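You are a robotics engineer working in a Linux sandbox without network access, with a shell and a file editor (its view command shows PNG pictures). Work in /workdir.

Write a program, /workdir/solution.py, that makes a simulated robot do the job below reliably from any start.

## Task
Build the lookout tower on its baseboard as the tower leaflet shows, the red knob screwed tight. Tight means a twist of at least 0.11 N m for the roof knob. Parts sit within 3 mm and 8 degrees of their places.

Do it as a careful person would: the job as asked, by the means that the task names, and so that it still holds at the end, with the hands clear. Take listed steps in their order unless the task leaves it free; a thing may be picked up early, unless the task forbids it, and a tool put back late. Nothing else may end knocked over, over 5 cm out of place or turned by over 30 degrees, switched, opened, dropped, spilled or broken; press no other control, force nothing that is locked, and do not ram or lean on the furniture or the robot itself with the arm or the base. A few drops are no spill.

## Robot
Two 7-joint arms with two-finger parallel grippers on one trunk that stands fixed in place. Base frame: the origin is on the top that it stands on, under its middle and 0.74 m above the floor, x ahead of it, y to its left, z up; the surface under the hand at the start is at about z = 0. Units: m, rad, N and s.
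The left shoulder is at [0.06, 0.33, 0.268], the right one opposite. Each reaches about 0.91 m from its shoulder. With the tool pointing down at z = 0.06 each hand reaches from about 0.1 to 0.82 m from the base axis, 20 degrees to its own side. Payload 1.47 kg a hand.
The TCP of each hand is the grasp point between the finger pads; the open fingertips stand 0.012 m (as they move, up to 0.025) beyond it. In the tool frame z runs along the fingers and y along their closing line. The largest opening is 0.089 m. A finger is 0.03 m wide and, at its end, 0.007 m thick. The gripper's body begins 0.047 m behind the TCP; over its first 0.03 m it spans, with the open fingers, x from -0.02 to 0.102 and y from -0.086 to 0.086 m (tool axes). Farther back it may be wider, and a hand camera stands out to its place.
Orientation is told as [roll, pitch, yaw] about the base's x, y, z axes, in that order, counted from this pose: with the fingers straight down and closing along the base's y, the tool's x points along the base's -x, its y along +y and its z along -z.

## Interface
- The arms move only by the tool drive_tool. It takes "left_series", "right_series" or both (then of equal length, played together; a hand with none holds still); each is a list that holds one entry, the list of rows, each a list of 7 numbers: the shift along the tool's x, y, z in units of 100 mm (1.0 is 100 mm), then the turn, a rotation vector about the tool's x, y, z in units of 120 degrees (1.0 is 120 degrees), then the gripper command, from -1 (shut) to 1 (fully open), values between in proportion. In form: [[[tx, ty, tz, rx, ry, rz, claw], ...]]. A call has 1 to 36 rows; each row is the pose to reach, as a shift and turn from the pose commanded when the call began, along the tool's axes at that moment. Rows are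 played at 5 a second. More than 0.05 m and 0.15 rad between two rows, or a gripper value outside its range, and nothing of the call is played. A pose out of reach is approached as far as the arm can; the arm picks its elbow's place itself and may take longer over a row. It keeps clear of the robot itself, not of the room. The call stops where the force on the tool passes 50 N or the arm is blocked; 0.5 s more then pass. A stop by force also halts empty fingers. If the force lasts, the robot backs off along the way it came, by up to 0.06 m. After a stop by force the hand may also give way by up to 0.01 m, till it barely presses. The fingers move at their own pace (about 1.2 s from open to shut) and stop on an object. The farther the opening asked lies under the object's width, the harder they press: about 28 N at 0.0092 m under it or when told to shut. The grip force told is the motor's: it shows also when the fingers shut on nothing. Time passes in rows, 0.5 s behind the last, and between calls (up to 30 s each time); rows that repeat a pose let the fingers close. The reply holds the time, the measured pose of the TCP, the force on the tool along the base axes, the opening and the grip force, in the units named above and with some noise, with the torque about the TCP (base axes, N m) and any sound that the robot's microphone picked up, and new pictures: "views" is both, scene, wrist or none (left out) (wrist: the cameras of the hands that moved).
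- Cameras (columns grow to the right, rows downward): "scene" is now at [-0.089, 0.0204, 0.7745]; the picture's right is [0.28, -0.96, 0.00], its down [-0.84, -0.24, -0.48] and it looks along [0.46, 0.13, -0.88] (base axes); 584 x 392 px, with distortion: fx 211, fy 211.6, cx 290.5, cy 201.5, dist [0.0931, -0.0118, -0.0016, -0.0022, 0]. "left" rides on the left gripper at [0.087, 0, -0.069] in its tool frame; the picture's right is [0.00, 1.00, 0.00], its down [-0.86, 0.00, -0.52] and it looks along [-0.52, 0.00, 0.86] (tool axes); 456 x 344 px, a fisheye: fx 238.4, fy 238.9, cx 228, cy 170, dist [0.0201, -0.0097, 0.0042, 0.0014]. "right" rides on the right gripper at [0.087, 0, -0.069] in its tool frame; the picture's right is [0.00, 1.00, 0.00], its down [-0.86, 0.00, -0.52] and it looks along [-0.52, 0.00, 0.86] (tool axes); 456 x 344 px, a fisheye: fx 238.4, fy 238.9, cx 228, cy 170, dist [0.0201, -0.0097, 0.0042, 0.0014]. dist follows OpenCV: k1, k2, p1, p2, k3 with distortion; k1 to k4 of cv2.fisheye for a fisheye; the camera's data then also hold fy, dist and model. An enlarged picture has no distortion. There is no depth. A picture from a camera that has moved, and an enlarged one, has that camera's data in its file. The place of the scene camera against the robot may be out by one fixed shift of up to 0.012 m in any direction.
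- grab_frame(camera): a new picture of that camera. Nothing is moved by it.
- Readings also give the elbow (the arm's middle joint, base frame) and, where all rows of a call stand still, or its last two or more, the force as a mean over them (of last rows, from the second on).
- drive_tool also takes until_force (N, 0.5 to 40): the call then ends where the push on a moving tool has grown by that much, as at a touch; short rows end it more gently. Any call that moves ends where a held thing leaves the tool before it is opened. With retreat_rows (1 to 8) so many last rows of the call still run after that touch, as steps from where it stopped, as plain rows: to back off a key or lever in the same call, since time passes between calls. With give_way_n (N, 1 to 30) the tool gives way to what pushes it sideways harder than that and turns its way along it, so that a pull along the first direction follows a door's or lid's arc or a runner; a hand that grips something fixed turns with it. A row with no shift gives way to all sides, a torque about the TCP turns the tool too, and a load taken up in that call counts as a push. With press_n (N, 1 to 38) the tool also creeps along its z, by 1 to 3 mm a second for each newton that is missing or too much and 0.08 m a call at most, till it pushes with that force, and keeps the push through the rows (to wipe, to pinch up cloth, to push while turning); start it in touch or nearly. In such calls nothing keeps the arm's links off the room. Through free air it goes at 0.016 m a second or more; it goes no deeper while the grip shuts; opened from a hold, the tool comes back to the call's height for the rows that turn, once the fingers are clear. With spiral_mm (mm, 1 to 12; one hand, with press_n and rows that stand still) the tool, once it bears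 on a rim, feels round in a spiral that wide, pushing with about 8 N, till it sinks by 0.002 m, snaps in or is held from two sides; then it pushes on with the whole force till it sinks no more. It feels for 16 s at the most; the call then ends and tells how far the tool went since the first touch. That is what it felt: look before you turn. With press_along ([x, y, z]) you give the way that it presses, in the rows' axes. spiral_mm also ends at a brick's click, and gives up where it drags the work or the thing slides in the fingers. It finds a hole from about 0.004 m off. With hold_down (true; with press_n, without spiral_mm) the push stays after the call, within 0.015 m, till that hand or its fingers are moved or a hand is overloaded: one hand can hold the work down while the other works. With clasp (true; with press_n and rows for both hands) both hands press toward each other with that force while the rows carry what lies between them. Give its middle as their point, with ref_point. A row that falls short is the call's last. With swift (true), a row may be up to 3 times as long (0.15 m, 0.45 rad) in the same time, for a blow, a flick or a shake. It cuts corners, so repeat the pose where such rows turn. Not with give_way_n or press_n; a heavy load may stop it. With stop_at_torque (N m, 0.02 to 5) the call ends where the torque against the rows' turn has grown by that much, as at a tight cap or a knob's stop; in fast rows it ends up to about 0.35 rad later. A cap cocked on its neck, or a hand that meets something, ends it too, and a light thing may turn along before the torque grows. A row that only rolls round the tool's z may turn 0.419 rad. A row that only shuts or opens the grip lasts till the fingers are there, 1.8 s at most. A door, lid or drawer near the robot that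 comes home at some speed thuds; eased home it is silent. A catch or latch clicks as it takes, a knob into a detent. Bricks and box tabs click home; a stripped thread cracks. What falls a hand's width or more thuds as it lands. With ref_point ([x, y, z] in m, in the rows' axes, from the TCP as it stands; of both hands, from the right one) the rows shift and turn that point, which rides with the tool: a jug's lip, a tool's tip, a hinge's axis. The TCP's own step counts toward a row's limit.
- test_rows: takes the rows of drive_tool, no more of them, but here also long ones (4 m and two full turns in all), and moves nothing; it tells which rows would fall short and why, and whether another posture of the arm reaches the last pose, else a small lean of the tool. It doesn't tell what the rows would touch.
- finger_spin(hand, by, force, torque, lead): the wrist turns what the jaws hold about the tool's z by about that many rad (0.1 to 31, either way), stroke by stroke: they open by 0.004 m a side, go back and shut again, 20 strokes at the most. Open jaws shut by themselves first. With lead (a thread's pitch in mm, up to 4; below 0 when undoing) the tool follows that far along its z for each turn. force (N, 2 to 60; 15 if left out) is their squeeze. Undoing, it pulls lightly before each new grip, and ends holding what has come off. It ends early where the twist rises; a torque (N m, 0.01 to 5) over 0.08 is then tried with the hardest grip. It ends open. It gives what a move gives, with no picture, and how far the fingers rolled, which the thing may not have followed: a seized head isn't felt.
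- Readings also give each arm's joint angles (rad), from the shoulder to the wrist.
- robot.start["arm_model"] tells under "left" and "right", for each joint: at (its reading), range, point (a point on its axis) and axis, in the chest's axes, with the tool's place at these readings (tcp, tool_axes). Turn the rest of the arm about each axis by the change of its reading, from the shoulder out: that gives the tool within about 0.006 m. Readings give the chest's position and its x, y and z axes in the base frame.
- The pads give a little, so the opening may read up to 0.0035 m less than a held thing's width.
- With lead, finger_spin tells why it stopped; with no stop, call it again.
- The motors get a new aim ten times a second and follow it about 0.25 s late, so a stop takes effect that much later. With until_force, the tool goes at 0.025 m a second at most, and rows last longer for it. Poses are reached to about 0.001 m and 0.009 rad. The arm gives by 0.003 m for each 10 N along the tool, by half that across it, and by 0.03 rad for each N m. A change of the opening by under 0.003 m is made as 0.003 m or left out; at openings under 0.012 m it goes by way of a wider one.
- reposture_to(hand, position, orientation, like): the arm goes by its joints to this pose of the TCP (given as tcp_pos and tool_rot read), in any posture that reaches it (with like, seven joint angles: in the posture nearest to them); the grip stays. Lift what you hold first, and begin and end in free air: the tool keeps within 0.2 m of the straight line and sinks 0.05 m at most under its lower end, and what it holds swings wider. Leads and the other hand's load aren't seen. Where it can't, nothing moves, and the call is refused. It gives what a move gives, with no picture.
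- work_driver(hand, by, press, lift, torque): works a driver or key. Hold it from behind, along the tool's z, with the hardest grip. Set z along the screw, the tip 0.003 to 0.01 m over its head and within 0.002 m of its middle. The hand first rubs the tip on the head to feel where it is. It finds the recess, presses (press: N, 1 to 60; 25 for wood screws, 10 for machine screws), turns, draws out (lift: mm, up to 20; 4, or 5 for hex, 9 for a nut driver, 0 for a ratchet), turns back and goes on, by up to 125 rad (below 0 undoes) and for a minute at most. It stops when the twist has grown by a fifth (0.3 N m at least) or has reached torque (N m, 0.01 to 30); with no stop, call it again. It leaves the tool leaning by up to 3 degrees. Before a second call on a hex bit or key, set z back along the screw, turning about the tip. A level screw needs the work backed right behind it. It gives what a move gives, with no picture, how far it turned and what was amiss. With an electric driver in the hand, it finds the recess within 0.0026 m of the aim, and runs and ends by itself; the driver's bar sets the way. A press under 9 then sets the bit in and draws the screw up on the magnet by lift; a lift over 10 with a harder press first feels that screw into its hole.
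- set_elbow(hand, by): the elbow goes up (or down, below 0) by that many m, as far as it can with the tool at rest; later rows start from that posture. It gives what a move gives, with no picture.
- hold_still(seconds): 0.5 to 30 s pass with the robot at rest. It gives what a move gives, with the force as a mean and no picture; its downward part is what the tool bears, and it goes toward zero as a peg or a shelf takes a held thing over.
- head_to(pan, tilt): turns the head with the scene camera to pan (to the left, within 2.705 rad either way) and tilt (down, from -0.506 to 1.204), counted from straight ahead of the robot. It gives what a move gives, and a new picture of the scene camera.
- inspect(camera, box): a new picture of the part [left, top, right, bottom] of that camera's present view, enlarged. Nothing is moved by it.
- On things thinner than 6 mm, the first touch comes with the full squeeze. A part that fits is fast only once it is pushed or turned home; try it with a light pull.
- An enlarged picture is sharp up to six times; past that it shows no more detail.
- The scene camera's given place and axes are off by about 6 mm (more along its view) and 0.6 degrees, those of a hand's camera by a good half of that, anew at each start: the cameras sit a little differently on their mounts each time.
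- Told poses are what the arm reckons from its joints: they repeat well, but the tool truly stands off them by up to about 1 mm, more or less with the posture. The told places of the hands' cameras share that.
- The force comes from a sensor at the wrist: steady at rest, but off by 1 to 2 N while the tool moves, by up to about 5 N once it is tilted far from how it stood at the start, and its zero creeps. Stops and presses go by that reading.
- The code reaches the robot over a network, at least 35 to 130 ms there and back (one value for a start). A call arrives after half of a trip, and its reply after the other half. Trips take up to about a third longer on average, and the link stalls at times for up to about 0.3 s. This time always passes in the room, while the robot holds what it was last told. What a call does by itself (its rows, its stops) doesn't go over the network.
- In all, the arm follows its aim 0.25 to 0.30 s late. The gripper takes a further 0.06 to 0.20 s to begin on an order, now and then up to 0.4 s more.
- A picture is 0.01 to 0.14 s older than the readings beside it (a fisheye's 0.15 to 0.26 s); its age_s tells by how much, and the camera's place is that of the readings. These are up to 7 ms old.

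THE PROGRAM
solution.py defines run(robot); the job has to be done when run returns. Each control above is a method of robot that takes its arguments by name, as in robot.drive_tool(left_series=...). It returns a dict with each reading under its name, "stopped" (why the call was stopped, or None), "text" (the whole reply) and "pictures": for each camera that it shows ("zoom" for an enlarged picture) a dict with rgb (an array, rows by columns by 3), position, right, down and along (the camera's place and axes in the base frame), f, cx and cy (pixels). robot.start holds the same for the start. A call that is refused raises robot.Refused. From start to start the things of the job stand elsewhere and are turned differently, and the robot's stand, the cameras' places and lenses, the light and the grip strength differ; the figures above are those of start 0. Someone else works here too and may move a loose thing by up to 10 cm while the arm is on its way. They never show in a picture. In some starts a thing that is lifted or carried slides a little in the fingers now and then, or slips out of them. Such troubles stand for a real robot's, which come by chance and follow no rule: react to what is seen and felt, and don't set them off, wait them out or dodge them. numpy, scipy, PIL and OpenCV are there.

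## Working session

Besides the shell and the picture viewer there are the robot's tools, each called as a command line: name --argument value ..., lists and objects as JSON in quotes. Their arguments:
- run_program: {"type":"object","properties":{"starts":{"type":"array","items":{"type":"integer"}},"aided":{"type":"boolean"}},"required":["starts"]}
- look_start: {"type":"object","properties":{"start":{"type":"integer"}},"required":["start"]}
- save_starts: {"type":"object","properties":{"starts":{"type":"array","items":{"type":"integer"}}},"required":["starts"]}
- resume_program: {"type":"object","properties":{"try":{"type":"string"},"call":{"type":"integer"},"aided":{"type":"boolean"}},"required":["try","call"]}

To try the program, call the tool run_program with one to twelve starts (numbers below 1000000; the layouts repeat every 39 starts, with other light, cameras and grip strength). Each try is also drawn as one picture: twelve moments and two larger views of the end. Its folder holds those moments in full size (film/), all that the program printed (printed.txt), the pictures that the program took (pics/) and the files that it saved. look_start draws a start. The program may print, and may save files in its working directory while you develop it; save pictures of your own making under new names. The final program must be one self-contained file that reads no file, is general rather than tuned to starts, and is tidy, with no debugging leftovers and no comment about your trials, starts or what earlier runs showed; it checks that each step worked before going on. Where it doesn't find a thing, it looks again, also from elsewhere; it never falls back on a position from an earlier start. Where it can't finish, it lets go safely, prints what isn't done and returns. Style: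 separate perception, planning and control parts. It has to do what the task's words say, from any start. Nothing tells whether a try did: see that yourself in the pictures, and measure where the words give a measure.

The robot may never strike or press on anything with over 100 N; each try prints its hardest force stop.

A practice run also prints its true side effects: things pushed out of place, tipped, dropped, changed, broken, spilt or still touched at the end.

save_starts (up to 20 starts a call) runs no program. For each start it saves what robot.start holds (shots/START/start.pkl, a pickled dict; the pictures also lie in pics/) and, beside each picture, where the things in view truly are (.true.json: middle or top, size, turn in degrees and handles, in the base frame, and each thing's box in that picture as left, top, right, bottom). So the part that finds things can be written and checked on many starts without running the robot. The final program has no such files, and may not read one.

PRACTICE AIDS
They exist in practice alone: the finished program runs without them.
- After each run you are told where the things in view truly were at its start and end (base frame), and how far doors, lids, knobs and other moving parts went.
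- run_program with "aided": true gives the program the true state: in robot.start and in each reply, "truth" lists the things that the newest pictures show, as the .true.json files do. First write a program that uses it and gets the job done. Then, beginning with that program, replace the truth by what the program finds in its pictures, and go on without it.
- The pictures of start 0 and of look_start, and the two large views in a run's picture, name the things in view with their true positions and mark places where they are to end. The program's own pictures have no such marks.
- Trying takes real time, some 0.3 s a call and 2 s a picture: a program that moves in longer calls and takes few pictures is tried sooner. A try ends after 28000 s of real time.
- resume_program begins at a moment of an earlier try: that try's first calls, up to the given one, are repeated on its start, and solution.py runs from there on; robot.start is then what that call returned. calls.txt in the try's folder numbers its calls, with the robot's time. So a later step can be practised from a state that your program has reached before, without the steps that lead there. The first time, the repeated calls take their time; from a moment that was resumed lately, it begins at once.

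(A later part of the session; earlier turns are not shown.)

```bash
cd /workdir/dev; cat p25_find.py p27_scan.py p30_stock.py
```

```text
TABLE_WIDTH = 1.2


def table_points(xs, ys, height=0.0):
    x, y = np.meshgrid(xs, ys, indexing='ij')
    return np.stack([x, y, np.full_like(x, height)], -1)


def learn_table_tint(view):
    """Notes how the green table looks to this camera: the commonest greenish tint on the table's plane."""
    pixels = view.project(table_points(np.arange(0.0, 0.48, 0.01), np.arange(-0.42, 0.52, 0.01)))
    tints = view.sample(pixels[view.inside(pixels)], view.tint)
    greenish = tints[(tints[:, 0] < -0.04) & (tints[:, 1] < -0.12) & (tints[:, 2] > np.log(25))]
    if len(greenish) < 50:
        return False
    near = np.linalg.norm(greenish[::3, None, :2] - greenish[None, :, :2], axis=2) < 0.06
    view.device.table_tint = np.median(greenish[near[near.sum(1).argmax()]], 0)
    return True


def find_table_sides(view):
    """The y of the table's right and left edges. A wall rises at the left one."""
    ys = np.arange(-0.9, 0.9, 0.004)
    pixels = view.project(table_points(np.arange(-0.06, 0.5, 0.004), ys))
    tints = view.sample(pixels, view.tint) - view.device.table_tint
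    green = view.inside(pixels) & (tints[..., 0] < 0.09) & (np.abs(tints[..., 1]) < 0.2) & (tints[..., 2] > -1.3)
    columns = ndimage.uniform_filter1d(green.sum(0).astype(float), 3)
    width, band = int(round(TABLE_WIDTH / 0.004)), 8
    kernel = np.concatenate([-np.ones(band), np.ones(band), np.zeros(width - 2 * band), np.ones(band), -np.ones(band)])
    right = ys[np.correlate(np.minimum(columns, 25), kernel, 'valid').argmax() + band] - 0.002
    return right, right + TABLE_WIDTH


SURE, FAIR = 0.7, 0.52


class Scan:
    """Tries a part in very many poses against one view's edges."""

    DIRECTIONS = 8
    UNKNOWN = 0.2

    def __init__(self, view, part, tolerance, covers):
        self.view, self.part = view, part
        scale = view.scale_at(view.on_level([view.centre], 0.03)[0])
        self.masked = view.masked(covers)
        coloured = view.shows(part.colour) & ~self.masked
        strength, angle = view.edges
        strength = strength * ndimage.binary_dilation(coloured, iterations=4)
        self.maps = np.array([self._evidence(strength * (np.abs(wrap(angle - k * np.pi / self.DIRECTIONS, np.pi)) < 0.33),
                                             tolerance * scale) for k in range(self.DIRECTIONS)])
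        self.maps[:, self.masked] = self.UNKNOWN
        self.maps[:, [0, -1]] = self.maps[:, :, [0, -1]] = self.UNKNOWN
        thin = part in (LADDER, LEG, KNOB)
        window = 2 * int(scale * (0.011 if thin else 0.55 * part.shape.radius)) + 1
        signs = 6 * strength if part is LADDER else coloured
        self.likeness = np.minimum(cv2.blur(signs.astype(np.float32), (window, window)) / 0.3, 1)
        self.openness = cv2.blur((~self.masked).astype(np.float32), (window, window))
        matrix = np.array([[view.focal[0], 0, view.centre[0] + 0.5], [0, view.focal[1], view.centre[1] + 0.5], [0, 0, 1]])
        self.matrix = matrix @ view.camera[:3, :3].T

    @staticmethod
    def _evidence(strength, reach):
        """Near 1 close to an edge, less where edges lie so thick that any guess would meet one."""
        size = 2 * int(round(reach)) + 1
        near = cv2.dilate(strength.astype(np.float32), cv2.getStructuringElement(cv2.MORPH_ELLIPSE, (size, size)))
        near = cv2.GaussianBlur(near, (0, 0), 0.5 * reach)
        return near - 0.6 * cv2.blur(near, (7 * size, 7 * size))

    def hints(self, points):
        """How much it looks like the part at these points, and how far the view can tell."""
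        pixels = self.view.project(points)
        weight = self.view.inside(pixels) * self.view.sample(pixels, self.openness) ** 2
        return self.view.sample(pixels, self.likeness) * weight, weight

    def scores(self, attitudes, middles):
        """The edges' evidence for each attitude with the part's middle at each of some nearby points."""
        directions, points, tangents = self.part.shape.aspects
        centre = middles.mean(0) - self.view.eye
        aspect = (-unit(centre) @ attitudes @ directions.T).argmax(1)
        offsets, along = (np.einsum('ij,ajk,ank->ani', self.matrix, attitudes, table[aspect], optimize=True)
                          for table in (points, tangents))
        near = offsets + self.matrix @ centre
        course = along[..., :2] * near[..., 2:] - near[..., :2] * along[..., 2:]
        layer = np.round(np.arctan2(course[..., 0], -course[..., 1]) * self.DIRECTIONS / np.pi).astype(int) % self.DIRECTIONS
        spots = ((middles - self.view.eye) @ self.matrix.T).astype(np.float32)
        u, v, w = (offsets[:, None, :, k].astype(np.float32) + spots[None, :, None, k] for k in range(3))
        height, width = self.maps.shape[1:]
        w = np.maximum(w, 1e-3)
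        index = np.clip(v / w, 0, height - 1).astype(np.int32) * width + np.clip(u / w, 0, width - 1).astype(np.int32)
        return self.maps.ravel().take(index + (layer * height * width).astype(np.int32)[:, None]).mean(2)


def guesses(part, scans, spots, stances, tolerance, allowed):
    """Poses in which the part may rest over the spots, the likeliest first."""
    found = []
    for stance in stances:
        attitudes = part.attitudes(stance, tolerance)
        middles = spots - EZ * ((part.shape.corners - part.shape.middle) @ attitudes[0].T)[:, 2].min()
        votes, weights = np.swapaxes([scan.hints(middles) for scan in scans], 0, 1)
        hints = votes.sum(0) / (weights.sum(0) + min(0.4, 0.1 * len(scans)))
        chosen = np.flatnonzero(hints > 0.45)
        chosen = chosen[allowed(middles[chosen])]
        chosen = chosen[np.argsort(-hints[chosen], kind='stable')[:4000]]
        tiles = np.unique(np.floor(middles[chosen, :2] / (16 * tolerance)), axis=0, return_inverse=True)[1].ravel()
        for tile in np.unique(tiles):
            cases = chosen[tiles == tile]
            seeing = [scan for scan, weight in zip(scans, weights) if weight[cases].max() > 0.2] or scans
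            scores = np.sum([scan.scores(attitudes, middles[cases]) for scan in seeing], 0) / (len(seeing) + 1)
            for k in np.argsort(-scores.max(1))[:max(3, len(attitudes) // 8)]:
                spot = middles[cases[scores[k].argmax()]]
                found.append((scores[k].max(), pose(spot - attitudes[k] @ part.shape.middle, attitudes[k])))
    kept = []
    for _, place in sorted(found, key=lambda entry: -entry[0])[:150]:
        if all(part.mismatch(place, other) > min(4 * tolerance, 0.4 * part.shape.radius) for other in kept):
            kept.append(place)
            yield place


def coverage(part, place, views, covers):
    """The share of the part's silhouette that has its colour."""
    good = total = 0
    for view in views:
        area = view.silhouette(part.shape, place) & ~view.masked(covers)
        good, total = good + (area & view.shows(part.colour)).sum(), total + area.sum()
    return good / (total + 30)


def belief(part, place, views, covers=()):
    """How well edges and colour bear out that the part is there, from 0 to 1."""
    blur = 0.6 * MM if part.shape.radius < 0.15 else 1.5 * MM
    return support(part.shape, place, views, covers, blur) * min(1.0, coverage(part, place, views, covers) / 0.6)


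def facing(views, shape, place):
    """The views that hold some of the shape."""
    return [view for view in views if view.inside(view.project(apply(place, shape.skin))).mean() > 0.1]


def search(part, views, spots, covers=(), allowed=lambda middles: np.ones(len(middles), bool)):
    """How well the views bear out the best pose over the spots, and that pose."""
    tolerance = max(3 * MM, 0.03 * part.shape.radius)
    doubt = spread((10, 10, 0.5), (0.2, 0.2, 10)) if part.shape.radius > 0.1 else spread(10, 15)
    scans = [Scan(view, part, tolerance, covers) for view in views]
    best = (0.0, None)
    for stances in part.stances:
        for guess in itertools.islice(guesses(part, scans, spots, stances, tolerance, allowed), 8):
            near = facing(views, part.shape, guess)
            place = fit(part.shape, guess, near, (tolerance, *COARSE[1:]), doubt, covers=covers)
            best = max(best, (belief(part, place, near, covers), place), key=lambda entry: entry[0])
        if best[0] > SURE:
            break
    return best


def share_showing(views, points, test):
    """For each row of points, the share of their sightings at which the test of a view's tints holds."""
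    hits = total = 0.0
    for view in views:
        pixels = view.project(points)
        seen = view.inside(pixels) & view.open_to(points.reshape(-1, 3)).reshape(points.shape[:-1])
        hits = hits + (seen * view.sample(pixels, test(view).astype(np.float32))).sum(-1)
        total = total + seen.sum(-1)
    return (hits + 0.5) / (total + 1)


def best_border(offsets, shares, inner, outer):
    """The offset at which the shares drop most clearly between the inner and the outer stretches."""
    def mean(offset, stretches):
        return np.mean([np.interp(offset + np.linspace(*stretch, 8), offsets, shares) for stretch in stretches])
    return max(np.arange(-0.06, 0.06, 0.001), key=lambda offset: mean(offset, inner) - mean(offset, outer) - 0.3 * abs(offset))


def centre_leaflet(views, place):
    """Slides a leaflet along its foot until its white margin ends where the views show it."""
    offsets = np.arange(-0.31, 0.31, 0.002)
    foot = np.stack([apply(place, np.outer(offsets, EY) + [-0.0965 + 0.36 * z, 0, z]) for z in (0.003, 0.006)], 1)
    shares = share_showing(views, foot, lambda view: view.shows('grey'))
    slide = best_border(offsets, shares, [(-0.21, -0.18), (0.18, 0.21)], [(-0.24, -0.21), (0.21, 0.24)])
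    return place @ pose(EY * slide)


def find_wall(views, about):
    """The y at which the green table ends on the left."""
    offsets = np.arange(-0.09, 0.09, 0.002)
    strip = table_points(np.arange(0.0, 0.5, 0.01), about + offsets).swapaxes(0, 1)
    return about + best_border(offsets, share_showing(views, strip, lambda view: view.shows('table')), [(-0.02, 0)], [(0, 0.02)])

KIT = (FRAME, PLATFORM, ROOF, ROOM, LEG, LEG, LEG, LEG, KNOB, LADDER)
FLAT = spread((10, 10, 0.05), (0.03, 0.03, 10))
IN_HAND = spread((2, 1, 1.2), (0.4, 2, 0.4))
CLEAR = 0.55
TOLERANCE = 2.5 * MM


class Stocktaker:
    """Turns views into things in the world."""

    def __init__(self, world):
        self.world = world

    def spots(self, centre=None, reach=2.0, step=0.004):
        """Points on the table and the boards, all over or near one place."""
        world = self.world
        spots = table_points(np.arange(0.0, 0.66, step), np.arange(world.bench, world.wall, step)).reshape(-1, 3)
        if centre is not None:
            spots = spots[np.linalg.norm(spots[:, :2] - centre[:2], axis=1) < reach]
        spots[:, 2] = world.level_at(spots)
        return spots

    @staticmethod
    def calibrate(device, place, views):
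        """Learns a camera's mount from views of the bare baseboard; tells how well they then agree, and its pose."""
        trials = []
        for offset in (0, -5, 5):
            device.mount = pose(EY * offset * MM)
            found = calibrate(device, BASEBOARD.shape, place, views)
            trials.append((support(BASEBOARD.shape, found, views), found, device.mount))
            if trials[-1][0] > 0.8:
                break
        sureness, place, device.mount = max(trials, key=lambda trial: trial[0])
        return sureness, place

    def find_furniture(self, views):
        """The wall, the leaflets and the two boards."""
        world = self.world
        world.wall, world.wall_doubt = find_wall(views, world.wall), 0.008
        for leaflet in world.leaflets:
            spots = self.spots(leaflet.place[:3, 3], 0.14, 0.01)
            sureness, place = search(LEAFLET, views, spots[np.abs(spots[:, 0] - 0.59) < 0.04])
            if sureness > FAIR and abs(yaw_of(place)) < 0.3:
                leaflet.place, leaflet.margin = centre_leaflet(views, place), 0.002
        for part, back in ((TRESTLE_BOARD, 0.28), (LOOKOUT_BOARD, 0.92)):
            sureness, place = search(part, views, self.spots(np.array([0.3, world.wall - back]), 0.17, 0.007) * [1, 1, 0])
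            if sureness > FAIR:
                world.boards.append(Thing(part, yawed([*place[:2, 3], 0], wrap(yaw_of(place) + np.pi / 2, np.pi) - np.pi / 2)))

    def find(self, part, views, spots):
        """Adds that part to the world if the views show one over the spots, away from the things already known."""
        world = self.world
        covers = [thing.cover for thing in world.parts if thing.part is not BASEBOARD]
        sureness, place = search(part, views, spots, covers, lambda middles: world.thing_gaps(middles, 0.0) > -0.008)
        if sureness > FAIR:
            world.parts.append(Thing(part, place))
            self.refine(world.parts[-1], views)

    @property
    def missing(self):
        return list((collections.Counter(KIT) - collections.Counter(thing.part for thing in self.world.parts)).elements())

    def take_stock(self, views, spots):
        """Forgets the loose parts that are no longer where they were, and looks over the spots for all missing ones."""
        for thing in self.world.loose:
            near = facing(views, thing.part.shape, thing.place)
            if len(near) > 1 and np.linalg.norm(spots[:, :2] - thing.middle[:2], axis=1).min() < 0.01 and not self.refine(thing, near):
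                self.world.parts.remove(thing)
        for part in self.missing:
            self.find(part, views, spots)

    def refine(self, thing, views):
        """Fits a loose part to these views, right on the level if it stands there; tells whether they bear it out."""
        shape, covers = thing.part.shape, self.world.covers(thing.middle, [thing])
        views = facing(views, shape, thing.place)
        if not in_sight(shape, thing.place, views, covers):
            return True
        place = fit(shape, thing.place, views, COARSE + FINE[2:], spread(4, 6), covers=covers)
        level = self.world.level_at(place[:3, 3])
        if tilt_of(place) < np.radians(0.6 + 0.04 / shape.radius) and abs(place[2, 3] - level) < 3 * MM:
            place = fit(shape, yawed([*place[:2, 3], level], yaw_of(place)), views, FINE, FLAT, covers=covers)
        if belief(thing.part, place, views, covers) < FAIR - 0.07:
            return False
        thing.place = place
        return True

    def follow(self, thing, view):
        """Corrects a loose part's place by one close view; tells whether it is still about where it was."""
        shape, covers = thing.part.shape, self.world.covers(thing.middle, [thing])
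        if not in_sight(shape, thing.place, [view], covers):
            return True
        place = fit(shape, thing.place, [view], COARSE, FLAT, covers=covers)
        note('follow', thing.part.name, (place[:3, 3] - thing.place[:3, 3]) / MM, round(support(shape, place, [view], covers), 2))
        if support(shape, place, [view], covers) < CLEAR or thing.part.mismatch(place, thing.place) > 5 * MM:
            return False
        thing.place = place
        return True

    def follow_tower(self, views, covers=()):
        """Corrects the tower's place; tells whether it is still about where it was."""
        tower = self.world.tower
        shape, covers = tower.shape, [*covers, *self.world.covers(tower.place[:3, 3], tower.things)]
        if not in_sight(shape, tower.place, views, covers):
            return True
        place = fit(shape, tower.place, views, COARSE + FINE[2:], FLAT, covers=covers)
        note('tower', (place[:3, 3] - tower.place[:3, 3]) / MM, np.degrees(wrap(yaw_of(place) - yaw_of(tower.place))), round(support(shape, place, views, covers), 2))
        if support(shape, place, views, covers) < CLEAR:
            return False
        tower.move_to(place)
        return True

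    def offset_from_seat(self, step, views):
        """How far the views show a built part off its seat: inf if it is gone, None if they cannot tell."""
        thing = self.world.tower.built[step]
        shape, covers = thing.part.shape, self.world.covers(thing.middle, [thing])
        if not in_sight(shape, thing.place, views, covers):
            return None
        place = fit(shape, thing.place, views, COARSE + FINE[2:], spread((1, 1, 3), (1, 1, 3)), covers=covers)
        note('seat', step.label, (place[:3, 3] - thing.place[:3, 3]) / MM, round(np.degrees(tilt_of(place)), 1), round(support(shape, place, views, covers), 2))
        if support(shape, place, views, covers) < CLEAR - 0.1:
            return np.inf
        return float(np.linalg.norm(apply(place, shape.middle) - thing.middle))

    @staticmethod
    def follow_load(load, tool, view):
        """Corrects how a part lies in the fingers, where it can slide and swing only between the pads."""
        shape, pivot = load.thing.part.shape, load.grasp.centre
        if not in_sight(shape, tool @ load.in_tool, [view]):
            return

        def fitted(in_tool):
            place = fit(shape, tool @ in_tool, [view], COARSE + FINE[2:], IN_HAND, tool[:3, :3], pivot=pivot)
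            return support(shape, place, [view]), inverse(tool) @ place

        sureness, in_tool = fitted(load.in_tool)
        first = sureness
        if sureness < 0.75 or load.thing.part.mismatch(in_tool, load.in_tool) > 3 * MM:
            slides = [nudged(load.in_tool, np.array([x * MM, 0, z * MM, 0, np.radians(swing), 0]), apply(load.in_tool, pivot))
                      for x in (-8, -4, 0, 4, 8) for z in (-4, 0, 4, 8, 12) for swing in (-24, -16, -10, -5, 0, 5, 10, 16, 24)]
            slides.sort(key=lambda slide: -support(shape, tool @ slide, [view], blur=1.5 * MM))
            best = max(map(fitted, slides[:6]), key=lambda entry: entry[0])
            if best[0] > sureness + 0.04:
                sureness, in_tool = best
        note('load', round(first, 2), round(sureness, 2), (apply(in_tool, pivot) - apply(load.in_tool, pivot)) / MM, np.degrees(turn_vector(in_tool @ inverse(load.in_tool))))
        if sureness > CLEAR - 0.1:
            load.grasp = load.grasp.as_held(in_tool)
```

```bash
cd /workdir/dev; cat p40_pilot.py p45_grasp.py
```

```text
# ======================================================================================
# Planning
# ======================================================================================

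def carried(tools, points):
    """Points of the tool's frame for each of the tool poses."""
    return np.einsum('nij,kj->nki', tools[:, :3, :3], points) + tools[:, None, :3, 3]


def ball_gaps(centres, radii, other_centres, other_radii):
    distances = np.linalg.norm(centres[..., :, None, :] - other_centres[..., None, :, :], axis=-1)
    return (distances - radii[:, None] - other_radii).min((-1, -2))


class Load:
    """A thing in a hand, and the grasp by which it is held."""

    def __init__(self, thing, grasp):
        self.thing, self.grasp = thing, grasp

    @property
    def in_tool(self):
        return inverse(self.grasp.tool)

    @property
    def points(self):
        return apply(self.in_tool, self.thing.part.shape.skin)


class Pilot:
    """Finds free postures and ways for one arm while the other one stands still."""

    SWIVELS = (0.0, 0.45, -0.45, 0.9, -0.9)
    HAND_CENTRES = np.array([[0, -45, -45], [0, 45, -45], [0, -25, -5], [0, 25, -5], [0, 0, -110], [85, 0, -80]]) * MM
    HAND_RADII = np.array([50, 50, 35, 35, 58, 28]) * MM

    def __init__(self, world, side):
        self.world, self.side, self.arm = world, side, world.arms[side]
        self.other_side = SIDES[side == 'left']
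        self.other_joints = None

    def _other_balls(self):
        other = self.world.arms[self.other_side]
        centres, radii = other.balls(self.other_joints)
        hand = carried(other.forward(self.other_joints)[0], self.HAND_CENTRES)
        return np.vstack([centres[0], hand[0]]), np.concatenate([radii, self.HAND_RADII])

    def link_gaps(self, joints):
        """How far the links stay off the room, the things and the other arm, and the hand off the links."""
        world = self.world
        centres, radii = self.arm.balls(joints)
        hand = carried(self.arm.forward(joints)[0], self.HAND_CENTRES)
        outer = np.s_[:, 4:]
        gaps = [world.room_gaps(centres, radii).min(1), world.floor_gaps(centres, radii).min(1),
                world.thing_gaps(centres, radii).min(1), world.column_gaps(centres, radii, [self.other_side]).min(1),
                world.column_gaps(centres[outer], radii[4:], [self.side]).min(1) + AIR,
                ball_gaps(hand, self.HAND_RADII, centres[:, :2], radii[:2]) + AIR]
        if self.other_joints is not None:
            gaps.append(ball_gaps(np.concatenate([centres, hand], 1), np.concatenate([radii, self.HAND_RADII]),
                                  *self._other_balls()) - 0.01)
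        return np.stack(gaps, 1)

    def hand_gaps(self, tools, width, load=None, skip=()):
        """How far the gripper and its load stay off everything, and above whatever may stand on the table."""
        centres, radii = gripper_balls(round(width / MM))
        if load:
            centres, radii = np.vstack([centres, load.points]), np.concatenate([radii, np.zeros(len(load.points))])
        centres = carried(tools, centres)
        headroom = (centres[..., 2] - radii).min(1) - self.world.TALLEST
        return np.column_stack([self.world.gaps(centres, radii, [load.thing, *skip] if load else skip), headroom])

    def gaps(self, joints, width, load=None):
        return np.hstack([self.link_gaps(joints), self.hand_gaps(self.arm.forward(joints)[0], width, load)])

    def postures(self, tools):
        """For each tool pose the handiest free posture and what it costs (inf where there is none)."""
        tools = np.asarray(tools).reshape(-1, 4, 4)
        best, costs = np.zeros((len(tools), 7)), np.full(len(tools), np.inf)
        for swivel in self.SWIVELS:
            open_cases = np.flatnonzero(costs > abs(swivel) + 0.3)
            if not len(open_cases):
                break
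            joints, reached = self.arm.solve(tools[open_cases], swivel)
            if not reached.any():
                continue
            joints, cases = joints[reached], open_cases[reached]
            gaps = self.link_gaps(joints).min(1)
            cost = np.where(gaps < 0.008, np.inf, abs(swivel) + 25 * np.maximum(0.04 - gaps, 0) + self.arm.strain(joints))
            better = cost < costs[cases]
            best[cases[better]], costs[cases[better]] = joints[better], cost[better]
        return best, costs

    def free_between(self, a, b, width, load):
        """Whether the joints can go straight from a to b; near its ends the way may be as tight as they are."""
        shares = np.linspace(0, 1, int(np.abs(b - a)[:6].sum() / 0.04 + abs(b[6] - a[6]) / 0.15) + 3)
        gaps = self.gaps(a + shares[:, None] * (b - a), width, load)
        return bool(np.all(gaps >= np.minimum(AIR, np.minimum(gaps[0], gaps[-1]) - 2 * MM)))

    def _stopovers(self, start, goal):
        tools = self.arm.forward([start, (start + goal) / 2, goal])[0]
        inward = np.array([0.3, 0.45 * self.arm.shoulder[1], 0.42])
        vias = []
        for joints, tool in zip((start, (start + goal) / 2, goal), tools):
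            upright = turn_onto(tool[:3, 2], -EZ) @ tool[:3, :3]
            targets = [shifted(tool, EZ * lift) for lift in (0.05, 0.11, 0.2)]
            targets += [pose(tool[:3, 3] + (inward - tool[:3, 3]) * share, upright) for share in (0.4, 1.0)]
            targets += [pose([*tool[:2, 3], height], upright) for height in (0.3, 0.42)]
            solved, reached = self.arm.solve(targets, seeds=joints)
            vias += list(solved[reached])
        return vias

    def route(self, start, goal, width, load=None):
        """Postures to pass from start to goal, or None."""
        if self.free_between(start, goal, width, load):
            return [goal]
        vias = self._stopovers(start, goal)
        nodes = [start, goal] + [via for via in vias if self.gaps(via[None], width, load).min() >= AIR]
        queue, done = [(0.0, 0.0, [0])], set()
        while queue:
            _, length, way = heapq.heappop(queue)
            if way[-1] in done or (len(way) > 1 and not self.free_between(nodes[way[-2]], nodes[way[-1]], width, load)):
                continue
            if way[-1] == 1:
                return [nodes[k] for k in way[1:]]
            done.add(way[-1])
            for k in set(range(len(nodes))) - done:
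                further = length + 0.3 + self.arm.travel(nodes[way[-1]], nodes[k])
                heapq.heappush(queue, (further + self.arm.travel(nodes[k], goal), further, way + [k]))
        return None

    def hops(self, a, b):
        """Cuts the straight way of the joints into pieces along which the tool keeps near a straight line."""
        path = self.arm.forward(a + np.linspace(0, 1, 15)[:, None] * (b - a))[0][:, :3, 3]
        chord = path[0] + np.linspace(0, 1, 15)[:, None] * (path[-1] - path[0])
        if np.linalg.norm(path - chord, axis=1).max() < 0.12 and path[:, 2].min() > min(path[0, 2], path[-1, 2]) - 0.03:
            return [b]
        return self.hops(a, (a + b) / 2) + self.hops((a + b) / 2, b)

    def parking(self):
        """A posture high on the arm's own side."""
        outer = min(self.world.wall - 0.17, 0.5) if self.side == 'left' else -0.5
        tools = np.array([pose((x, outer * share, z), turn(EZ * yaw) @ TOOL_DOWN) for share in (1, 0.85)
                          for x, z in ((0.26, 0.46), (0.3, 0.42)) for yaw in (np.pi, 2.4, -2.4)])
        joints, costs = self.postures(tools)
        costs[self.hand_gaps(tools, MAX_OPENING).min(1) < AIR] = np.inf
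        return joints[np.argmin(costs + 0.05 * np.arange(len(costs)))]

    def viewpoints(self, target, distance, slants, width, aim=None):
        """Free postures from which the camera sees the target, or the thing aimed at: joints, sights and costs."""
        tools, sights, costs = [], [], []
        for slant, yaw, stretch in itertools.product(slants, np.radians(np.arange(0, 360, 20)), (1.0, 1.25, 1.55)):
            pitch = max(slant - 0.45, 0.0)
            axes = turn(EZ * yaw) @ turn(-EY * pitch) @ TOOL_DOWN
            for sideways in (0.0, -0.3, 0.3):
                sights.append(axes @ unit([-np.tan(slant - pitch), np.tan(sideways), 1]))
                tools.append(pose(target - sights[-1] * distance * stretch - axes @ CAMERA_IN_TOOL, axes))
                costs.append(3 * (stretch - 1) + 0.5 * abs(sideways))
        tools, sights, costs = np.array(tools), np.array(sights), np.array(costs)
        cases = np.flatnonzero(self.hand_gaps(tools, width).min(1) > AIR + 0.008)
        joints, strain = self.postures(tools[cases])
        cases, joints, strain = (values[np.isfinite(strain)] for values in (cases, joints, strain))
        eyes = carried(tools[cases], CAMERA_IN_TOOL[None])[:, 0]
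        blocked = [self.world.blocked_share(eye, target, aim) for eye in eyes]
        return joints, sights[cases], costs[cases] + strain + 4 * np.array(blocked)

class Hold:
    """How one hand meets a part at one place. `way` holds the shifts that lead up from there to the posture `high`."""

    def __init__(self, grasp, place, opening, way, high, cost):
        self.grasp, self.place, self.opening = grasp, place, opening
        self.way, self.high, self.cost = way, high, cost

    @property
    def tool(self):
        return self.place @ self.grasp.tool


class Site:
    """A part at one place, and the holds that one arm has on it there."""

    RISES = np.concatenate([np.arange(0, 40, 8), np.arange(40, 150, 15), np.arange(160, 321, 20)]) * MM

    def __init__(self, pilot, thing, place, skip=(), sidestep=(0, 0, 0)):
        self.pilot, self.world, self.thing = pilot, pilot.world, thing
        self.way = np.outer(self.RISES, EZ) + np.outer(np.clip(self.RISES / (16 * MM) - 1, 0, 1), sidestep)
        self.skip = [thing, *skip]
        self.standing = Thing(thing.part, place)
        if thing.part.round and 0.1 < tilt_of(place) < 3.0:
            across = unit(np.cross(EZ, place[:3, 2]))
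            place = pose(place[:3, 3], np.column_stack([across, np.cross(place[:3, 2], across), place[:3, 2]]))
        self.places = place @ thing.part.turns
        self.known = {}

    def _risen(self, tools):
        risen = np.repeat(tools[:, None], len(self.RISES), 1)
        risen[..., :3, 3] += self.way
        return risen

    def _room(self, tools, width, with_part):
        """The gripper's gap over the floor and its gap from all else; the floor is known best."""
        centres, radii = gripper_balls(round(width / MM))
        centres = carried(tools, centres)
        gaps = self.world.gaps(centres, radii, self.skip)
        around = gaps[:, 1:].min(1)
        if with_part:
            around = np.minimum(around, self.standing.gaps(centres, radii).min(1) + 1.0 * MM)
        return gaps[:, 0], around

    def _opening(self, risen, grasp):
        """The opening with which the fingers pass the part and its neighbours best, and the room then left."""
        options = []
        for extra in (0.028, 0.018, 0.011, 0.007):
            opening = min(grasp.width + extra, MAX_OPENING)
            floor, around = self._room(risen[:15], opening, True)
            options.append((min(around.min(), 9 * MM) if floor.min() > 0.8 * MM else -1.0, opening))
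            if options[-1][0] >= 9 * MM:
                break
        return max(options)

    def _top(self, risen, joints, grasp):
        """The way up to where the hand can travel, its posture there, and what it costs if that lies low."""
        load = Load(self.thing, grasp)
        postures, reached = self.pilot.arm.solve(risen, seeds=joints)
        links = np.where(reached, self.pilot.link_gaps(postures).min(1), -1)
        gaps = self.pilot.hand_gaps(risen, grasp.width, load, self.skip)
        room, headroom = gaps[:, :-1].min(1), gaps[:, -1]
        passable = np.cumprod((links > 0.006) & (room > min(room[0], 0) - 1.5 * MM)) > 0
        free = np.flatnonzero(passable & (room > 0.6 * AIR) & (self.RISES > 0.045))
        if not len(free):
            return None, None, np.inf
        lack = np.maximum(AIR + 0.005 - np.minimum(headroom, room)[free], 0)
        top = free[np.argmin(lack)]
        return self.way[:top + 1], postures[top], 6 * lack.min()

    def hold(self, grasp):
        """The best hold with this grasp, or None."""
        if grasp not in self.known:
            self.known[grasp] = self._best_hold(grasp)
        return self.known[grasp]

    def _best_hold(self, grasp):
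        tools = self.places @ grasp.tool
        cases = np.flatnonzero(tools[:, 2, 2] < 0.1)
        centres, radii = gripper_balls(round(grasp.width / MM))
        cases = cases[(tools[cases, 2, :3] @ centres.T + tools[cases, 2, 3:] - radii).min(1) > 0.8 * MM]
        if not len(cases):
            return None
        floor, around = self._room(tools[cases], grasp.width, False)
        usable = (floor > 0.8 * MM) & (around > 2 * MM)
        cases, floor = cases[usable], floor[usable]
        joints, costs = self.pilot.postures(tools[cases])
        costs = costs + 0.5 * (1 + tools[cases, 2, 2]) + 150 * np.maximum(2.5 * MM - floor, 0)
        best = None
        for k in np.argsort(costs):
            if costs[k] >= (best.cost if best else np.inf):
                break
            risen = self._risen(tools[cases[k:k + 1]])[0]
            room, opening = self._opening(risen, grasp)
            if room < 2.2 * MM:
                continue
            way, high, lowness = self._top(risen, joints[k], grasp)
            cost = costs[k] + lowness + 0.02 * (9 - room / MM) ** 2
            if cost < (best.cost if best else np.inf):
                best = Hold(grasp, self.places[cases[k]], opening, way, high, cost)
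        return best


class Transfer:
    """One hand takes a part up and puts it down, on its seat or for a new grasp."""

    def __init__(self, side, thing, pick, put, final):
        self.side, self.thing, self.pick, self.put, self.final = side, thing, pick, put, final
        self.cost = pick.cost + put.cost + pick.grasp.cost


class Planner:
    """Chooses the next transfer that brings a part nearer to its seat."""

    GOOD_ENOUGH = 1.6

    def __init__(self, world, pilots):
        self.world, self.pilots = world, pilots
        self.misses = collections.Counter()

    def _sites(self, thing, place, skip=(), sidestep=(0, 0, 0)):
        return {side: Site(pilot, thing, place, skip, sidestep) for side, pilot in self.pilots.items()}

    def _seats(self, thing, seat, skip=()):
        """The ladder comes to its seat from outside, past the platform's edge; all else from straight above."""
        return self._sites(thing, seat, skip, -0.025 * seat[:3, 1] * (thing.part is LADDER))

    def _transfer(self, thing, sources, targets, final, limit=np.inf):
        """The cheapest transfer between two places that costs less than limit, or None."""
        best = None
        for side in SIDES:
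            crossing = 1.5 * max(0.0, abs(thing.middle[1] - self.world.arms[side].shoulder[1]) - 0.3)
            for grasp in thing.part.grasps:
                if grasp.cost + crossing >= limit:
                    break
                pick = (grasp.fits or not final) and sources[side].hold(grasp)
                put = pick and grasp.cost + crossing + pick.cost < limit and targets[side].hold(grasp)
                if put:
                    transfer = Transfer(side, thing, pick, put, final)
                    transfer.cost += crossing + self.misses[thing.part, side, grasp]
                    if transfer.cost < limit and self._passable(transfer):
                        best, limit = transfer, transfer.cost
        return best

    def _passable(self, transfer):
        pilot, pick = self.pilots[transfer.side], transfer.pick
        return (pilot.route(pilot.parking, pick.high, pick.opening)
                and pilot.route(pick.high, transfer.put.high, pick.grasp.width, Load(transfer.thing, pick.grasp)))

    def free_spots(self, thing, count):
        """Level places with much room around them, apart from each other."""
        world = self.world
        spots = table_points(np.arange(0.14, 0.43, 0.02), np.arange(world.bench + 0.15, world.wall - 0.15, 0.02)).reshape(-1, 3)
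        spots[:, 2] = world.level_at(spots)
        ring = [heading(angle) * 0.04 for angle in np.arange(8) * np.pi / 4]
        spots = spots[np.all(world.level_at(spots[:, None] + ring) == spots[:, 2:], 1)]
        spots = spots[(world.floor_gaps(spots[:, None] + ring + EZ * 4 * MM, 0.0).min(1) > 2 * MM) & (spots[:, 2] < BOARD_TOP * MM)]
        room = [np.linalg.norm(spots[:, None, :2] - apply(other.place, other.part.shape.skin)[:, :2], axis=2).min(1)
                for other in world.parts + world.leaflets if other is not thing]
        room += [np.linalg.norm(spots[:, :2] - centre[:2], axis=1) - radius
                 for centre, radius in [(np.zeros(3), 0.06)] + [(arm.shoulder, 0.12) for arm in world.arms.values()]]
        room = np.min(room, 0)
        chosen = []
        for k in np.argsort(0.12 * np.linalg.norm(spots - thing.middle, axis=1) - np.minimum(room, 0.12)):
            if room[k] > 0.035 and all(np.linalg.norm(spots[k] - spot) > 0.075 for spot in chosen):
                chosen.append(spots[k])
        return chosen[:count]

    def _rests(self, thing, tilt):
        part = thing.part
        period = 2 * np.pi if tilt else 2 * np.pi / (part.symmetry or 1e9)
        return [part.resting(spot, yaw, tilt) for spot in self.free_spots(thing, 7) for yaw in np.arange(0, period, np.pi / 6)]

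    def _put_down(self, thing, tilt, seats=None, limit=np.inf):
        """The cheapest transfer to a rest at that tilt, from which (if they are given) one of the seats is reached."""
        sources, best = self._sites(thing, thing.place), None
        if not any(site.hold(grasp) for site in sources.values() for grasp in thing.part.grasps):
            return None
        for rest in self._rests(thing, tilt):
            sites = self._sites(thing, rest)
            transfer = self._transfer(thing, sources, sites, False, limit)
            onward = transfer and seats and self._transfer(Thing(thing.part, rest), sites, seats, True)
            if transfer and (onward or not seats):
                transfer.cost += onward.cost if onward else 0.0
                if transfer.cost < limit:
                    best, limit = transfer, transfer.cost
                if limit < 2 * self.GOOD_ENOUGH:
                    break
        return best

    def hold_for(self, side, load, place, final):
        """The hold with which a part that is in the hand already goes to that place, or None."""
        return (self._seats if final else self._sites)(load.thing, place)[side].hold(load.grasp)

    def rest_for(self, side, load, joints):
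        """A hold with which a part that is in the hand can be put down somewhere, or None."""
        for tilt in load.thing.part.rests:
            holds = filter(None, (self.hold_for(side, load, rest, False) for rest in self._rests(load.thing, tilt)))
            for hold in sorted(holds, key=lambda hold: hold.cost):
                if self.pilots[side].route(joints, hold.high, load.grasp.width, load):
                    return hold
        return None

    def plan(self, step):
        """The next transfer for the step's part, or for a loose part that stands in its way; or None."""
        loose, seat = self.world.loose, self.world.tower.seat(step)
        candidates = [thing for thing in loose if thing.part is step.part]
        direct = [self._transfer(thing, self._sites(thing, thing.place), self._seats(thing, seat), True) for thing in candidates]
        best = min(filter(None, direct), key=lambda transfer: transfer.cost, default=None)
        if best:
            return best
        for thing in candidates:
            best = self._put_down(thing, 0, self._seats(thing, seat))
            if best:
                return best
        for thing in candidates:
            for other in sorted(loose, key=lambda other: np.linalg.norm(other.middle - thing.middle)):
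                if other is not thing and self._in_the_way(other, thing, seat):
                    best = self._put_down(other, 0) or self._put_down(other, other.part.rests[:2][-1])
                    if best:
                        return best
        for thing, tilt in itertools.product(candidates, step.part.rests[1:] + (0,)):
            best = self._put_down(thing, tilt)
            if best:
                return best
        return None

    def _in_the_way(self, other, thing, seat):
        """Whether the thing or its seat has no hold, but would have one without the other part."""
        for place, grasps in ((thing.place, thing.part.grasps), (seat, [grasp for grasp in thing.part.grasps if grasp.fits])):
            if np.linalg.norm(other.middle - place[:3, 3]) < 0.2:
                now, without = (any(site.hold(grasp) for site in self._sites(thing, place, skip).values() for grasp in grasps)
                                for skip in ((), [other]))
                if without and not now:
                    return True
        return False
```

```bash
cd /workdir/dev; cat p60_hand.py; cat devlog.py load.py
```

```text
# ======================================================================================
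# Control
# ======================================================================================

class Trouble(Exception):
    """Something did not go as planned."""


class Rig:
    """The robot and its latest readings."""

    def __init__(self, robot):
        self.robot, self.readings = robot, dict(robot.start)

    def call(self, control, **arguments):
        try:
            reply = getattr(self.robot, control)(**arguments)
        except self.robot.Refused as refusal:
            raise Trouble(f'{control} was refused: {refusal}') from None
        self.readings.update(reply)
        return reply


class Hand:
    """One arm with its gripper and its camera."""

    def __init__(self, rig, world, side):
        self.rig, self.world, self.side = rig, world, side
        self.pilot, self.device = Pilot(world, side), Camera()
        self.lens = View(rig.readings['pictures'][side], self.device)
        self.lens_in_tool = inverse(self.tool) @ self.lens.told
        self.aim, self.opening = self.tool, MAX_OPENING
        self.other = self.load = self.visit = None
        self.at_rest = True

    def _reading(self, name):
        return np.array(self.rig.readings[f'{self.side}_{name}'], float)

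    @property
    def tool(self):
        return pose(self._reading('tcp_pos'), Rotation.from_euler('xyz', self._reading('tool_rot')).as_matrix() @ TOOL_DOWN)

    @property
    def joints(self):
        return self._reading('joint angles')

    @property
    def width(self):
        return float(self._reading('width'))

    def grips(self, grasp):
        return -4.5 * MM < self.width - grasp.width < 3 * MM

    def _move(self, control, aim, **arguments):
        """Makes a call that moves the arm and keeps track of the commanded pose; tells why it stopped, if it did."""
        stopped = self.rig.call(control, **arguments)['stopped']
        self.at_rest = False
        self.other.pilot.other_joints = self.joints
        if aim is not None and not stopped and np.any(np.greater(apart(aim, self.tool), (6 * MM, 0.06))):
            stopped = 'the tool fell short'
        self.aim = self.tool if stopped or aim is None else aim
        if self.load and not self.grips(self.load.grasp):
            raise Trouble(f'the {self.load.thing.part.name} slipped out of the fingers')
        return stopped

    def _rows(self, poses):
        claw = float(np.clip(2 * self.opening / MAX_OPENING - 1, -1, 1))
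        steps = [inverse(self.aim) @ target for target in poses]
        rows = [[*map(float, step[:3, 3] * 10), *map(float, turn_vector(step) / np.radians(120)), claw] for step in steps]
        return {f'{self.side}_series': [rows]}

    def through(self, stations, step=0.02, **options):
        """Takes the tool along straight lines from station to station; tells why it stopped, if it did."""
        poses = []
        for start, end in zip([self.aim, *stations], stations):
            distance, angle = apart(start, end)
            count = int(max(distance / step, angle / 0.1)) + 1
            poses += [blend(start, end, k / count) for k in range(1, count + 1)]
        for batch in itertools.batched(poses, 36):
            stopped = self._move('drive_tool', batch[-1], **self._rows(batch), **options)
            if stopped:
                return stopped
        return None

    def glide(self, stations, push=7):
        """Goes through stations where nothing should be in the way."""
        if self.through(stations, until_force=push):
            raise Trouble('the hand met something')

    def feel(self, target, step=2 * MM, near=0.0):
        """Goes gently toward the target and tells whether it met something: twice in one place, or once near the target."""
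        met = None
        while self.through([target], step, until_force=4.5):
            if apart(target, self.tool)[0] < near or (met is not None and apart(met, self.tool)[0] < 1.5 * MM):
                return True
            met = self.tool
        return False

    def press_down(self, force, **options):
        """Pushes straight down from where the hand is, giving way or feeling round as the options say."""
        along = (self.aim[:3, :3].T @ -EZ).tolist()
        self._move('drive_tool', None, **self._rows([self.aim] * 8), press_n=force, press_along=along, **options)

    def spin(self, angle, lead, torque):
        """Turns what lies between the fingers, and tells whether the torque was reached. The fingers end open."""
        stopped = self._move('finger_spin', None, hand=self.side, by=angle, lead=lead, torque=torque)
        self.opening = self.width
        return 'torque' in (stopped or '')

    def set_opening(self, opening):
        self.opening = float(np.clip(opening, 0, MAX_OPENING))
        self.through([self.aim])

    def enter(self, hold):
        """Goes to the top of a hold's way down."""
        self.other.park()
        self.travel(hold.high)
        self.visit = hold

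    def withdraw(self):
        """Leaves the hold that it visits by that hold's way up."""
        if self.visit:
            way, rise = self.visit.way, self.aim[2, 3] - self.visit.tool[2, 3]
            here = [np.interp(rise, way[:, 2], column) for column in way.T]
            self.glide([shifted(self.aim, shift - here) for shift in way if shift[2] > rise + 2 * MM], 15)
            self.visit = None

    def travel(self, goal):
        """Goes to a posture through free air."""
        self.withdraw()
        if np.abs(goal - self.joints).max() < 0.02:
            return
        way = self.pilot.route(self.joints, goal, self.width, self.load)
        if way is None:
            raise Trouble('no free way for the arm')
        for a, b in zip([self.joints, *way], way):
            for joints in self.pilot.hops(a, b):
                tool = self.pilot.arm.forward(joints)[0][0]
                orientation = Rotation.from_matrix(tool[:3, :3] @ TOOL_DOWN).as_euler('xyz')
                stopped = self._move('reposture_to', tool, hand=self.side, position=tool[:3, 3].tolist(),
                                     orientation=orientation.tolist(), like=joints.tolist())
                if stopped or np.abs(self.joints - joints).max() > 0.5:
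                    raise Trouble(f'the arm did not get to its posture: {stopped}')

    def park(self):
        self.travel(self.pilot.parking)

    def look(self, point, radius):
        """An enlarged picture of what lies within radius of the point."""
        if not self.at_rest:
            self.rig.call('hold_still', seconds=0.5)
            self.at_rest = True
        self.lens.told = self.tool @ self.lens_in_tool
        size = np.array(self.lens.rgb.shape[1::-1])
        half = np.clip(self.lens.focal[0] * np.arctan2(radius, np.linalg.norm(point - self.lens.eye)), 38, size[1] / 2)
        centre = np.clip(self.lens.project(point), half, size - half)
        box = [int(round(edge)) for edge in (*(centre - half), *(centre + half))]
        picture = self.rig.call('inspect', camera=self.side, box=box)['pictures']['zoom']
        covers = [(gripper_shape(round(self.width / MM)), self.tool, 1.0 * MM)]
        covers += [(links_shape(hand.pilot.arm, hand.joints), np.eye(4), 0.0) for hand in (self, self.other)]
        return View(picture, self.device, covers)

    def look_around(self, point, radius, distance, slants, count, earlier=(), aim=None):
        """Pictures of one place from up to count sides, unlike each other and the earlier ones."""
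        self.withdraw()
        self.other.park()
        joints, sights, costs = self.pilot.viewpoints(point, distance, slants, self.width, aim)
        seen = [unit(point - view.eye) for view in earlier]
        views = []
        while len(views) < count and np.isfinite(costs).any():
            novelty = np.arccos(np.clip(sights @ np.transpose(seen), -1, 1)).min(1) if seen else 0.0
            best = np.argmin(costs + 0.35 * self.pilot.arm.travel(self.joints, joints) - 4 * np.minimum(novelty, 0.9))
            costs[best] = np.inf
            if self.pilot.route(self.joints, joints[best], self.width, self.load):
                self.travel(joints[best])
                views.append(self.look(point, radius))
                seen.append(sights[best])
        return views


# ---------------- dev only ----------------
import pickle, time, traceback
np.set_printoptions(precision=4, suppress=True, linewidth=200)
VIEWS = []
_look = Hand.look
def _logged_look(self, point, radius):
    v = _look(self, point, radius)
    v.tag = f'{len(VIEWS):03d}'; v.side = self.side
    rec = dict(pic=self.rig.readings['pictures']['zoom'], side=self.side, tool=self.tool, width=self.width, point=np.array(point), radius=radius,
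               joints={h.side: h.joints for h in (self, self.other)}, mount=self.device.mount.copy(), tint=self.device.table_tint, t=self.rig.readings['t'], truth=self.rig.readings.get('truth'),
               load=None if self.load is None else (self.load.thing.part.name, self.load.in_tool.copy()),
               parts=[(t.part.name, t.place.copy()) for t in self.world.things])
    VIEWS.append(rec)
    pickle.dump(rec, open(f'v{v.tag}.pkl', 'wb'))
    return v
Hand.look = _logged_look
LOG = open('log.txt', 'w', buffering=1)
def _fmt(x):
    if isinstance(x, np.ndarray): return np.array2string(x, precision=3 if np.abs(x).max() < 1 and x.size == 3 and False else 2, separator=',').replace(' ', '')
    if isinstance(x, (float, np.floating)): return f'{x:.4g}'
    return str(x)
def note(*a):
    print(f'#{NCALL[0]}', *map(_fmt, a), file=LOG)
def describe(tr):
    f = lambda h: f"{np.degrees(angle_between(h.tool[:3,2],-EZ)):.0f}deg/{h.opening*1000:.0f}/{h.cost:.1f}"
    return f"{tr.thing.part.name} at {np.round(tr.thing.middle,3)} tilt {np.degrees(tilt_of(tr.thing.place)):.0f} {tr.side} {f(tr.pick)}>{f(tr.put)}{'' if tr.final else ' REST'+str(np.round(tr.put.place[:2,3],2))}"
_call = Rig.call
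NCALL = [0]
def _logged_call(self, control, **a):
    NCALL[0] += 1
    try:
        r = _call(self, control, **a)
    except Trouble as e:
        print(f'  #{NCALL[0]} {control} REFUSED {e}', file=LOG); raise
    if control not in ('inspect', 'hold_still', 'grab_frame', 'test_rows'):
        side = a.get('hand') or ('left' if 'left_series' in a else 'right')
        opts = {k: v for k, v in a.items() if k not in ('hand', 'left_series', 'right_series', 'position', 'orientation', 'like')}
        rows = len(a.get(side + '_series', [[]])[0])
        extra = [l for l in r['text'].split('\n') if l and not l.split(':')[0].startswith(('left_', 'right_', 'chest', 'head', 'left j', 'right j')) and not l.startswith('t:')]
        print(f"    .{NCALL[0]} t={r['t']} {control[:5]} {side[0]} n={rows} {opts or ''} p={r[side+'_tcp_pos']} r={r[side+'_tool_rot']} F={r[side+'_wrist_force']} T={r[side+'_ft_torque']} w={r[side+'_width']}", ' / '.join(extra)[:700], file=LOG)
    return r
Rig.call = _logged_call
_move = Hand._move
def _logged_move(self, control, aim, **a):
    try: return _move(self, control, aim, **a)
    finally:
        if aim is not None: print('        err', _fmt((self.tool[:3, 3] - aim[:3, 3]) / MM), _fmt(np.degrees(turn_vector(self.tool @ inverse(aim)))), file=LOG)
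Hand._move = _logged_move
_run = run
def run(robot):
    pickle.dump(robot.start, open('start.pkl', 'wb'))
    t0 = time.process_time()
    try:
        _run(robot)
    except Exception:
        traceback.print_exc(file=LOG); print(traceback.format_exc()[-500:])
    print('calls', NCALL[0], 'pics', len(VIEWS), 'cpu', round(time.process_time() - t0))
import pickle,glob,sys,os,json,time
for _f in sorted(glob.glob('/workdir/dev/p[0-9]*.py')): exec(compile(open(_f).read(),_f,'exec'))
def things(s):
    out={}
    for c in ('scene','left','right'):
        for t in json.load(open(f'/workdir/shots/{s%39}/pics/000_{c}.true.json'))['things']: out[(t['name'],tuple(t['centre']))]=t
    return list(out.values())
def sheet(ims,cols,out='/tmp/m.png'):
    h=max(i.shape[0] for i in ims); w=max(i.shape[1] for i in ims)
    W=np.zeros((h*-(-len(ims)//cols),w*cols,3),np.uint8)
    for k,i in enumerate(ims): W[h*(k//cols):h*(k//cols)+i.shape[0],w*(k%cols):w*(k%cols)+i.shape[1]]=i
    cv2.imwrite(out,W[:,:,::-1])
def draw(v,items,gamma=0.8,label=None,covers=()):
    im=np.ascontiguousarray((255*(v.rgb/255)**gamma).astype(np.uint8))
    for k,(S,T) in enumerate(items):
        P,_=S.edges_from(apply(inverse(T),v.eye)); W=apply(T,P); W=W[v.open_to(W,covers)]
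        for u in v.project(W):
            if abs(u).max()<2000: cv2.circle(im,tuple(int(x*16) for x in u),11,[(0,255,255),(255,0,255),(255,255,0)][k%3],-1,cv2.LINE_AA,4)
    if label: cv2.putText(im,str(label),(3,12),0,0.45,(255,255,0))
    return im
class Run:
    """A saved survey run."""
        s.path=path; s.start=pickle.load(open(path+'/start.pkl','rb'))
        v=View(s.start['pictures']['scene'],Camera()); learn_table_tint(v); s.scene=v
        s.world=World(s.start,find_table_sides(v)); s.dev={h:Camera() for h in SIDES}
        s.recs=[pickle.load(open(f,'rb')) for f in sorted(glob.glob(path+'/v[0-9]*.pkl'))]
        s.views=[s.view(r) for r in s.recs]
    def view(s,r):
        covers=[(gripper_shape(round(r['width']/MM)),r['tool'],1.5*MM)]+[(links_shape(s.world.arms[h],r['joints'][h]),np.eye(4),0.0) for h in SIDES]
        v=View(r['pic'],s.dev[r['side']],covers); v.side=r['side']; return v
def runof(s,pat='*'):
    return sorted(glob.glob(f'/workdir/runs/{pat}_start{s}'))[-1]
NAMES={'tower baseboard':BASEBOARD,'tower leg':LEG,'brace frame':FRAME,'tower platform':PLATFORM,'lookout room':ROOM,'tower roof':ROOF,'roof knob':KNOB,'toy ladder':LADDER,'lookout board':LOOKOUT_BOARD,'trestle board':TRESTLE_BOARD}
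def truth(R): return R.start['truth']
def tpose(t):
    p=NAMES[t['name']]; ax=turn(EZ*np.radians(t['yaw']))@turn(EX*np.radians(t['tilt'] if t['tilt']>30 else 0))
    if t['name']=='trestle board': return pose([*t['centre'][:2],0],ax)
    return pose(np.array(t['centre'])-ax@p.shape.middle,ax)
SURVEYS=sorted(glob.glob('/workdir/runs/00[89]_start*'),key=lambda p:int(p.split('start')[1]))
PARTS={p.name:p for p in (BASEBOARD,*KIT,LOOKOUT_BOARD,TRESTLE_BOARD,LEAFLET)}
def replay(R,k):
    """View k with the mount, tint and world of its moment."""
    r=R.recs[k]; v=R.views[k]; v.device.mount=r['mount']
    if r.get('tint') is not None: v.device.table_tint=r['tint']
    elif v.device.table_tint is None: learn_table_tint([x for x in R.views if x.side==v.side][0])
    ts=[Thing(PARTS[n],P) for n,P in r['parts']]
    R.world.leaflets=[t for t in ts if t.part is LEAFLET]; R.world.boards=[t for t in ts if t.part in (LOOKOUT_BOARD,TRESTLE_BOARD)]
    R.world.parts=[t for t in ts if t.part in (BASEBOARD,*KIT)]
    return r,v
```

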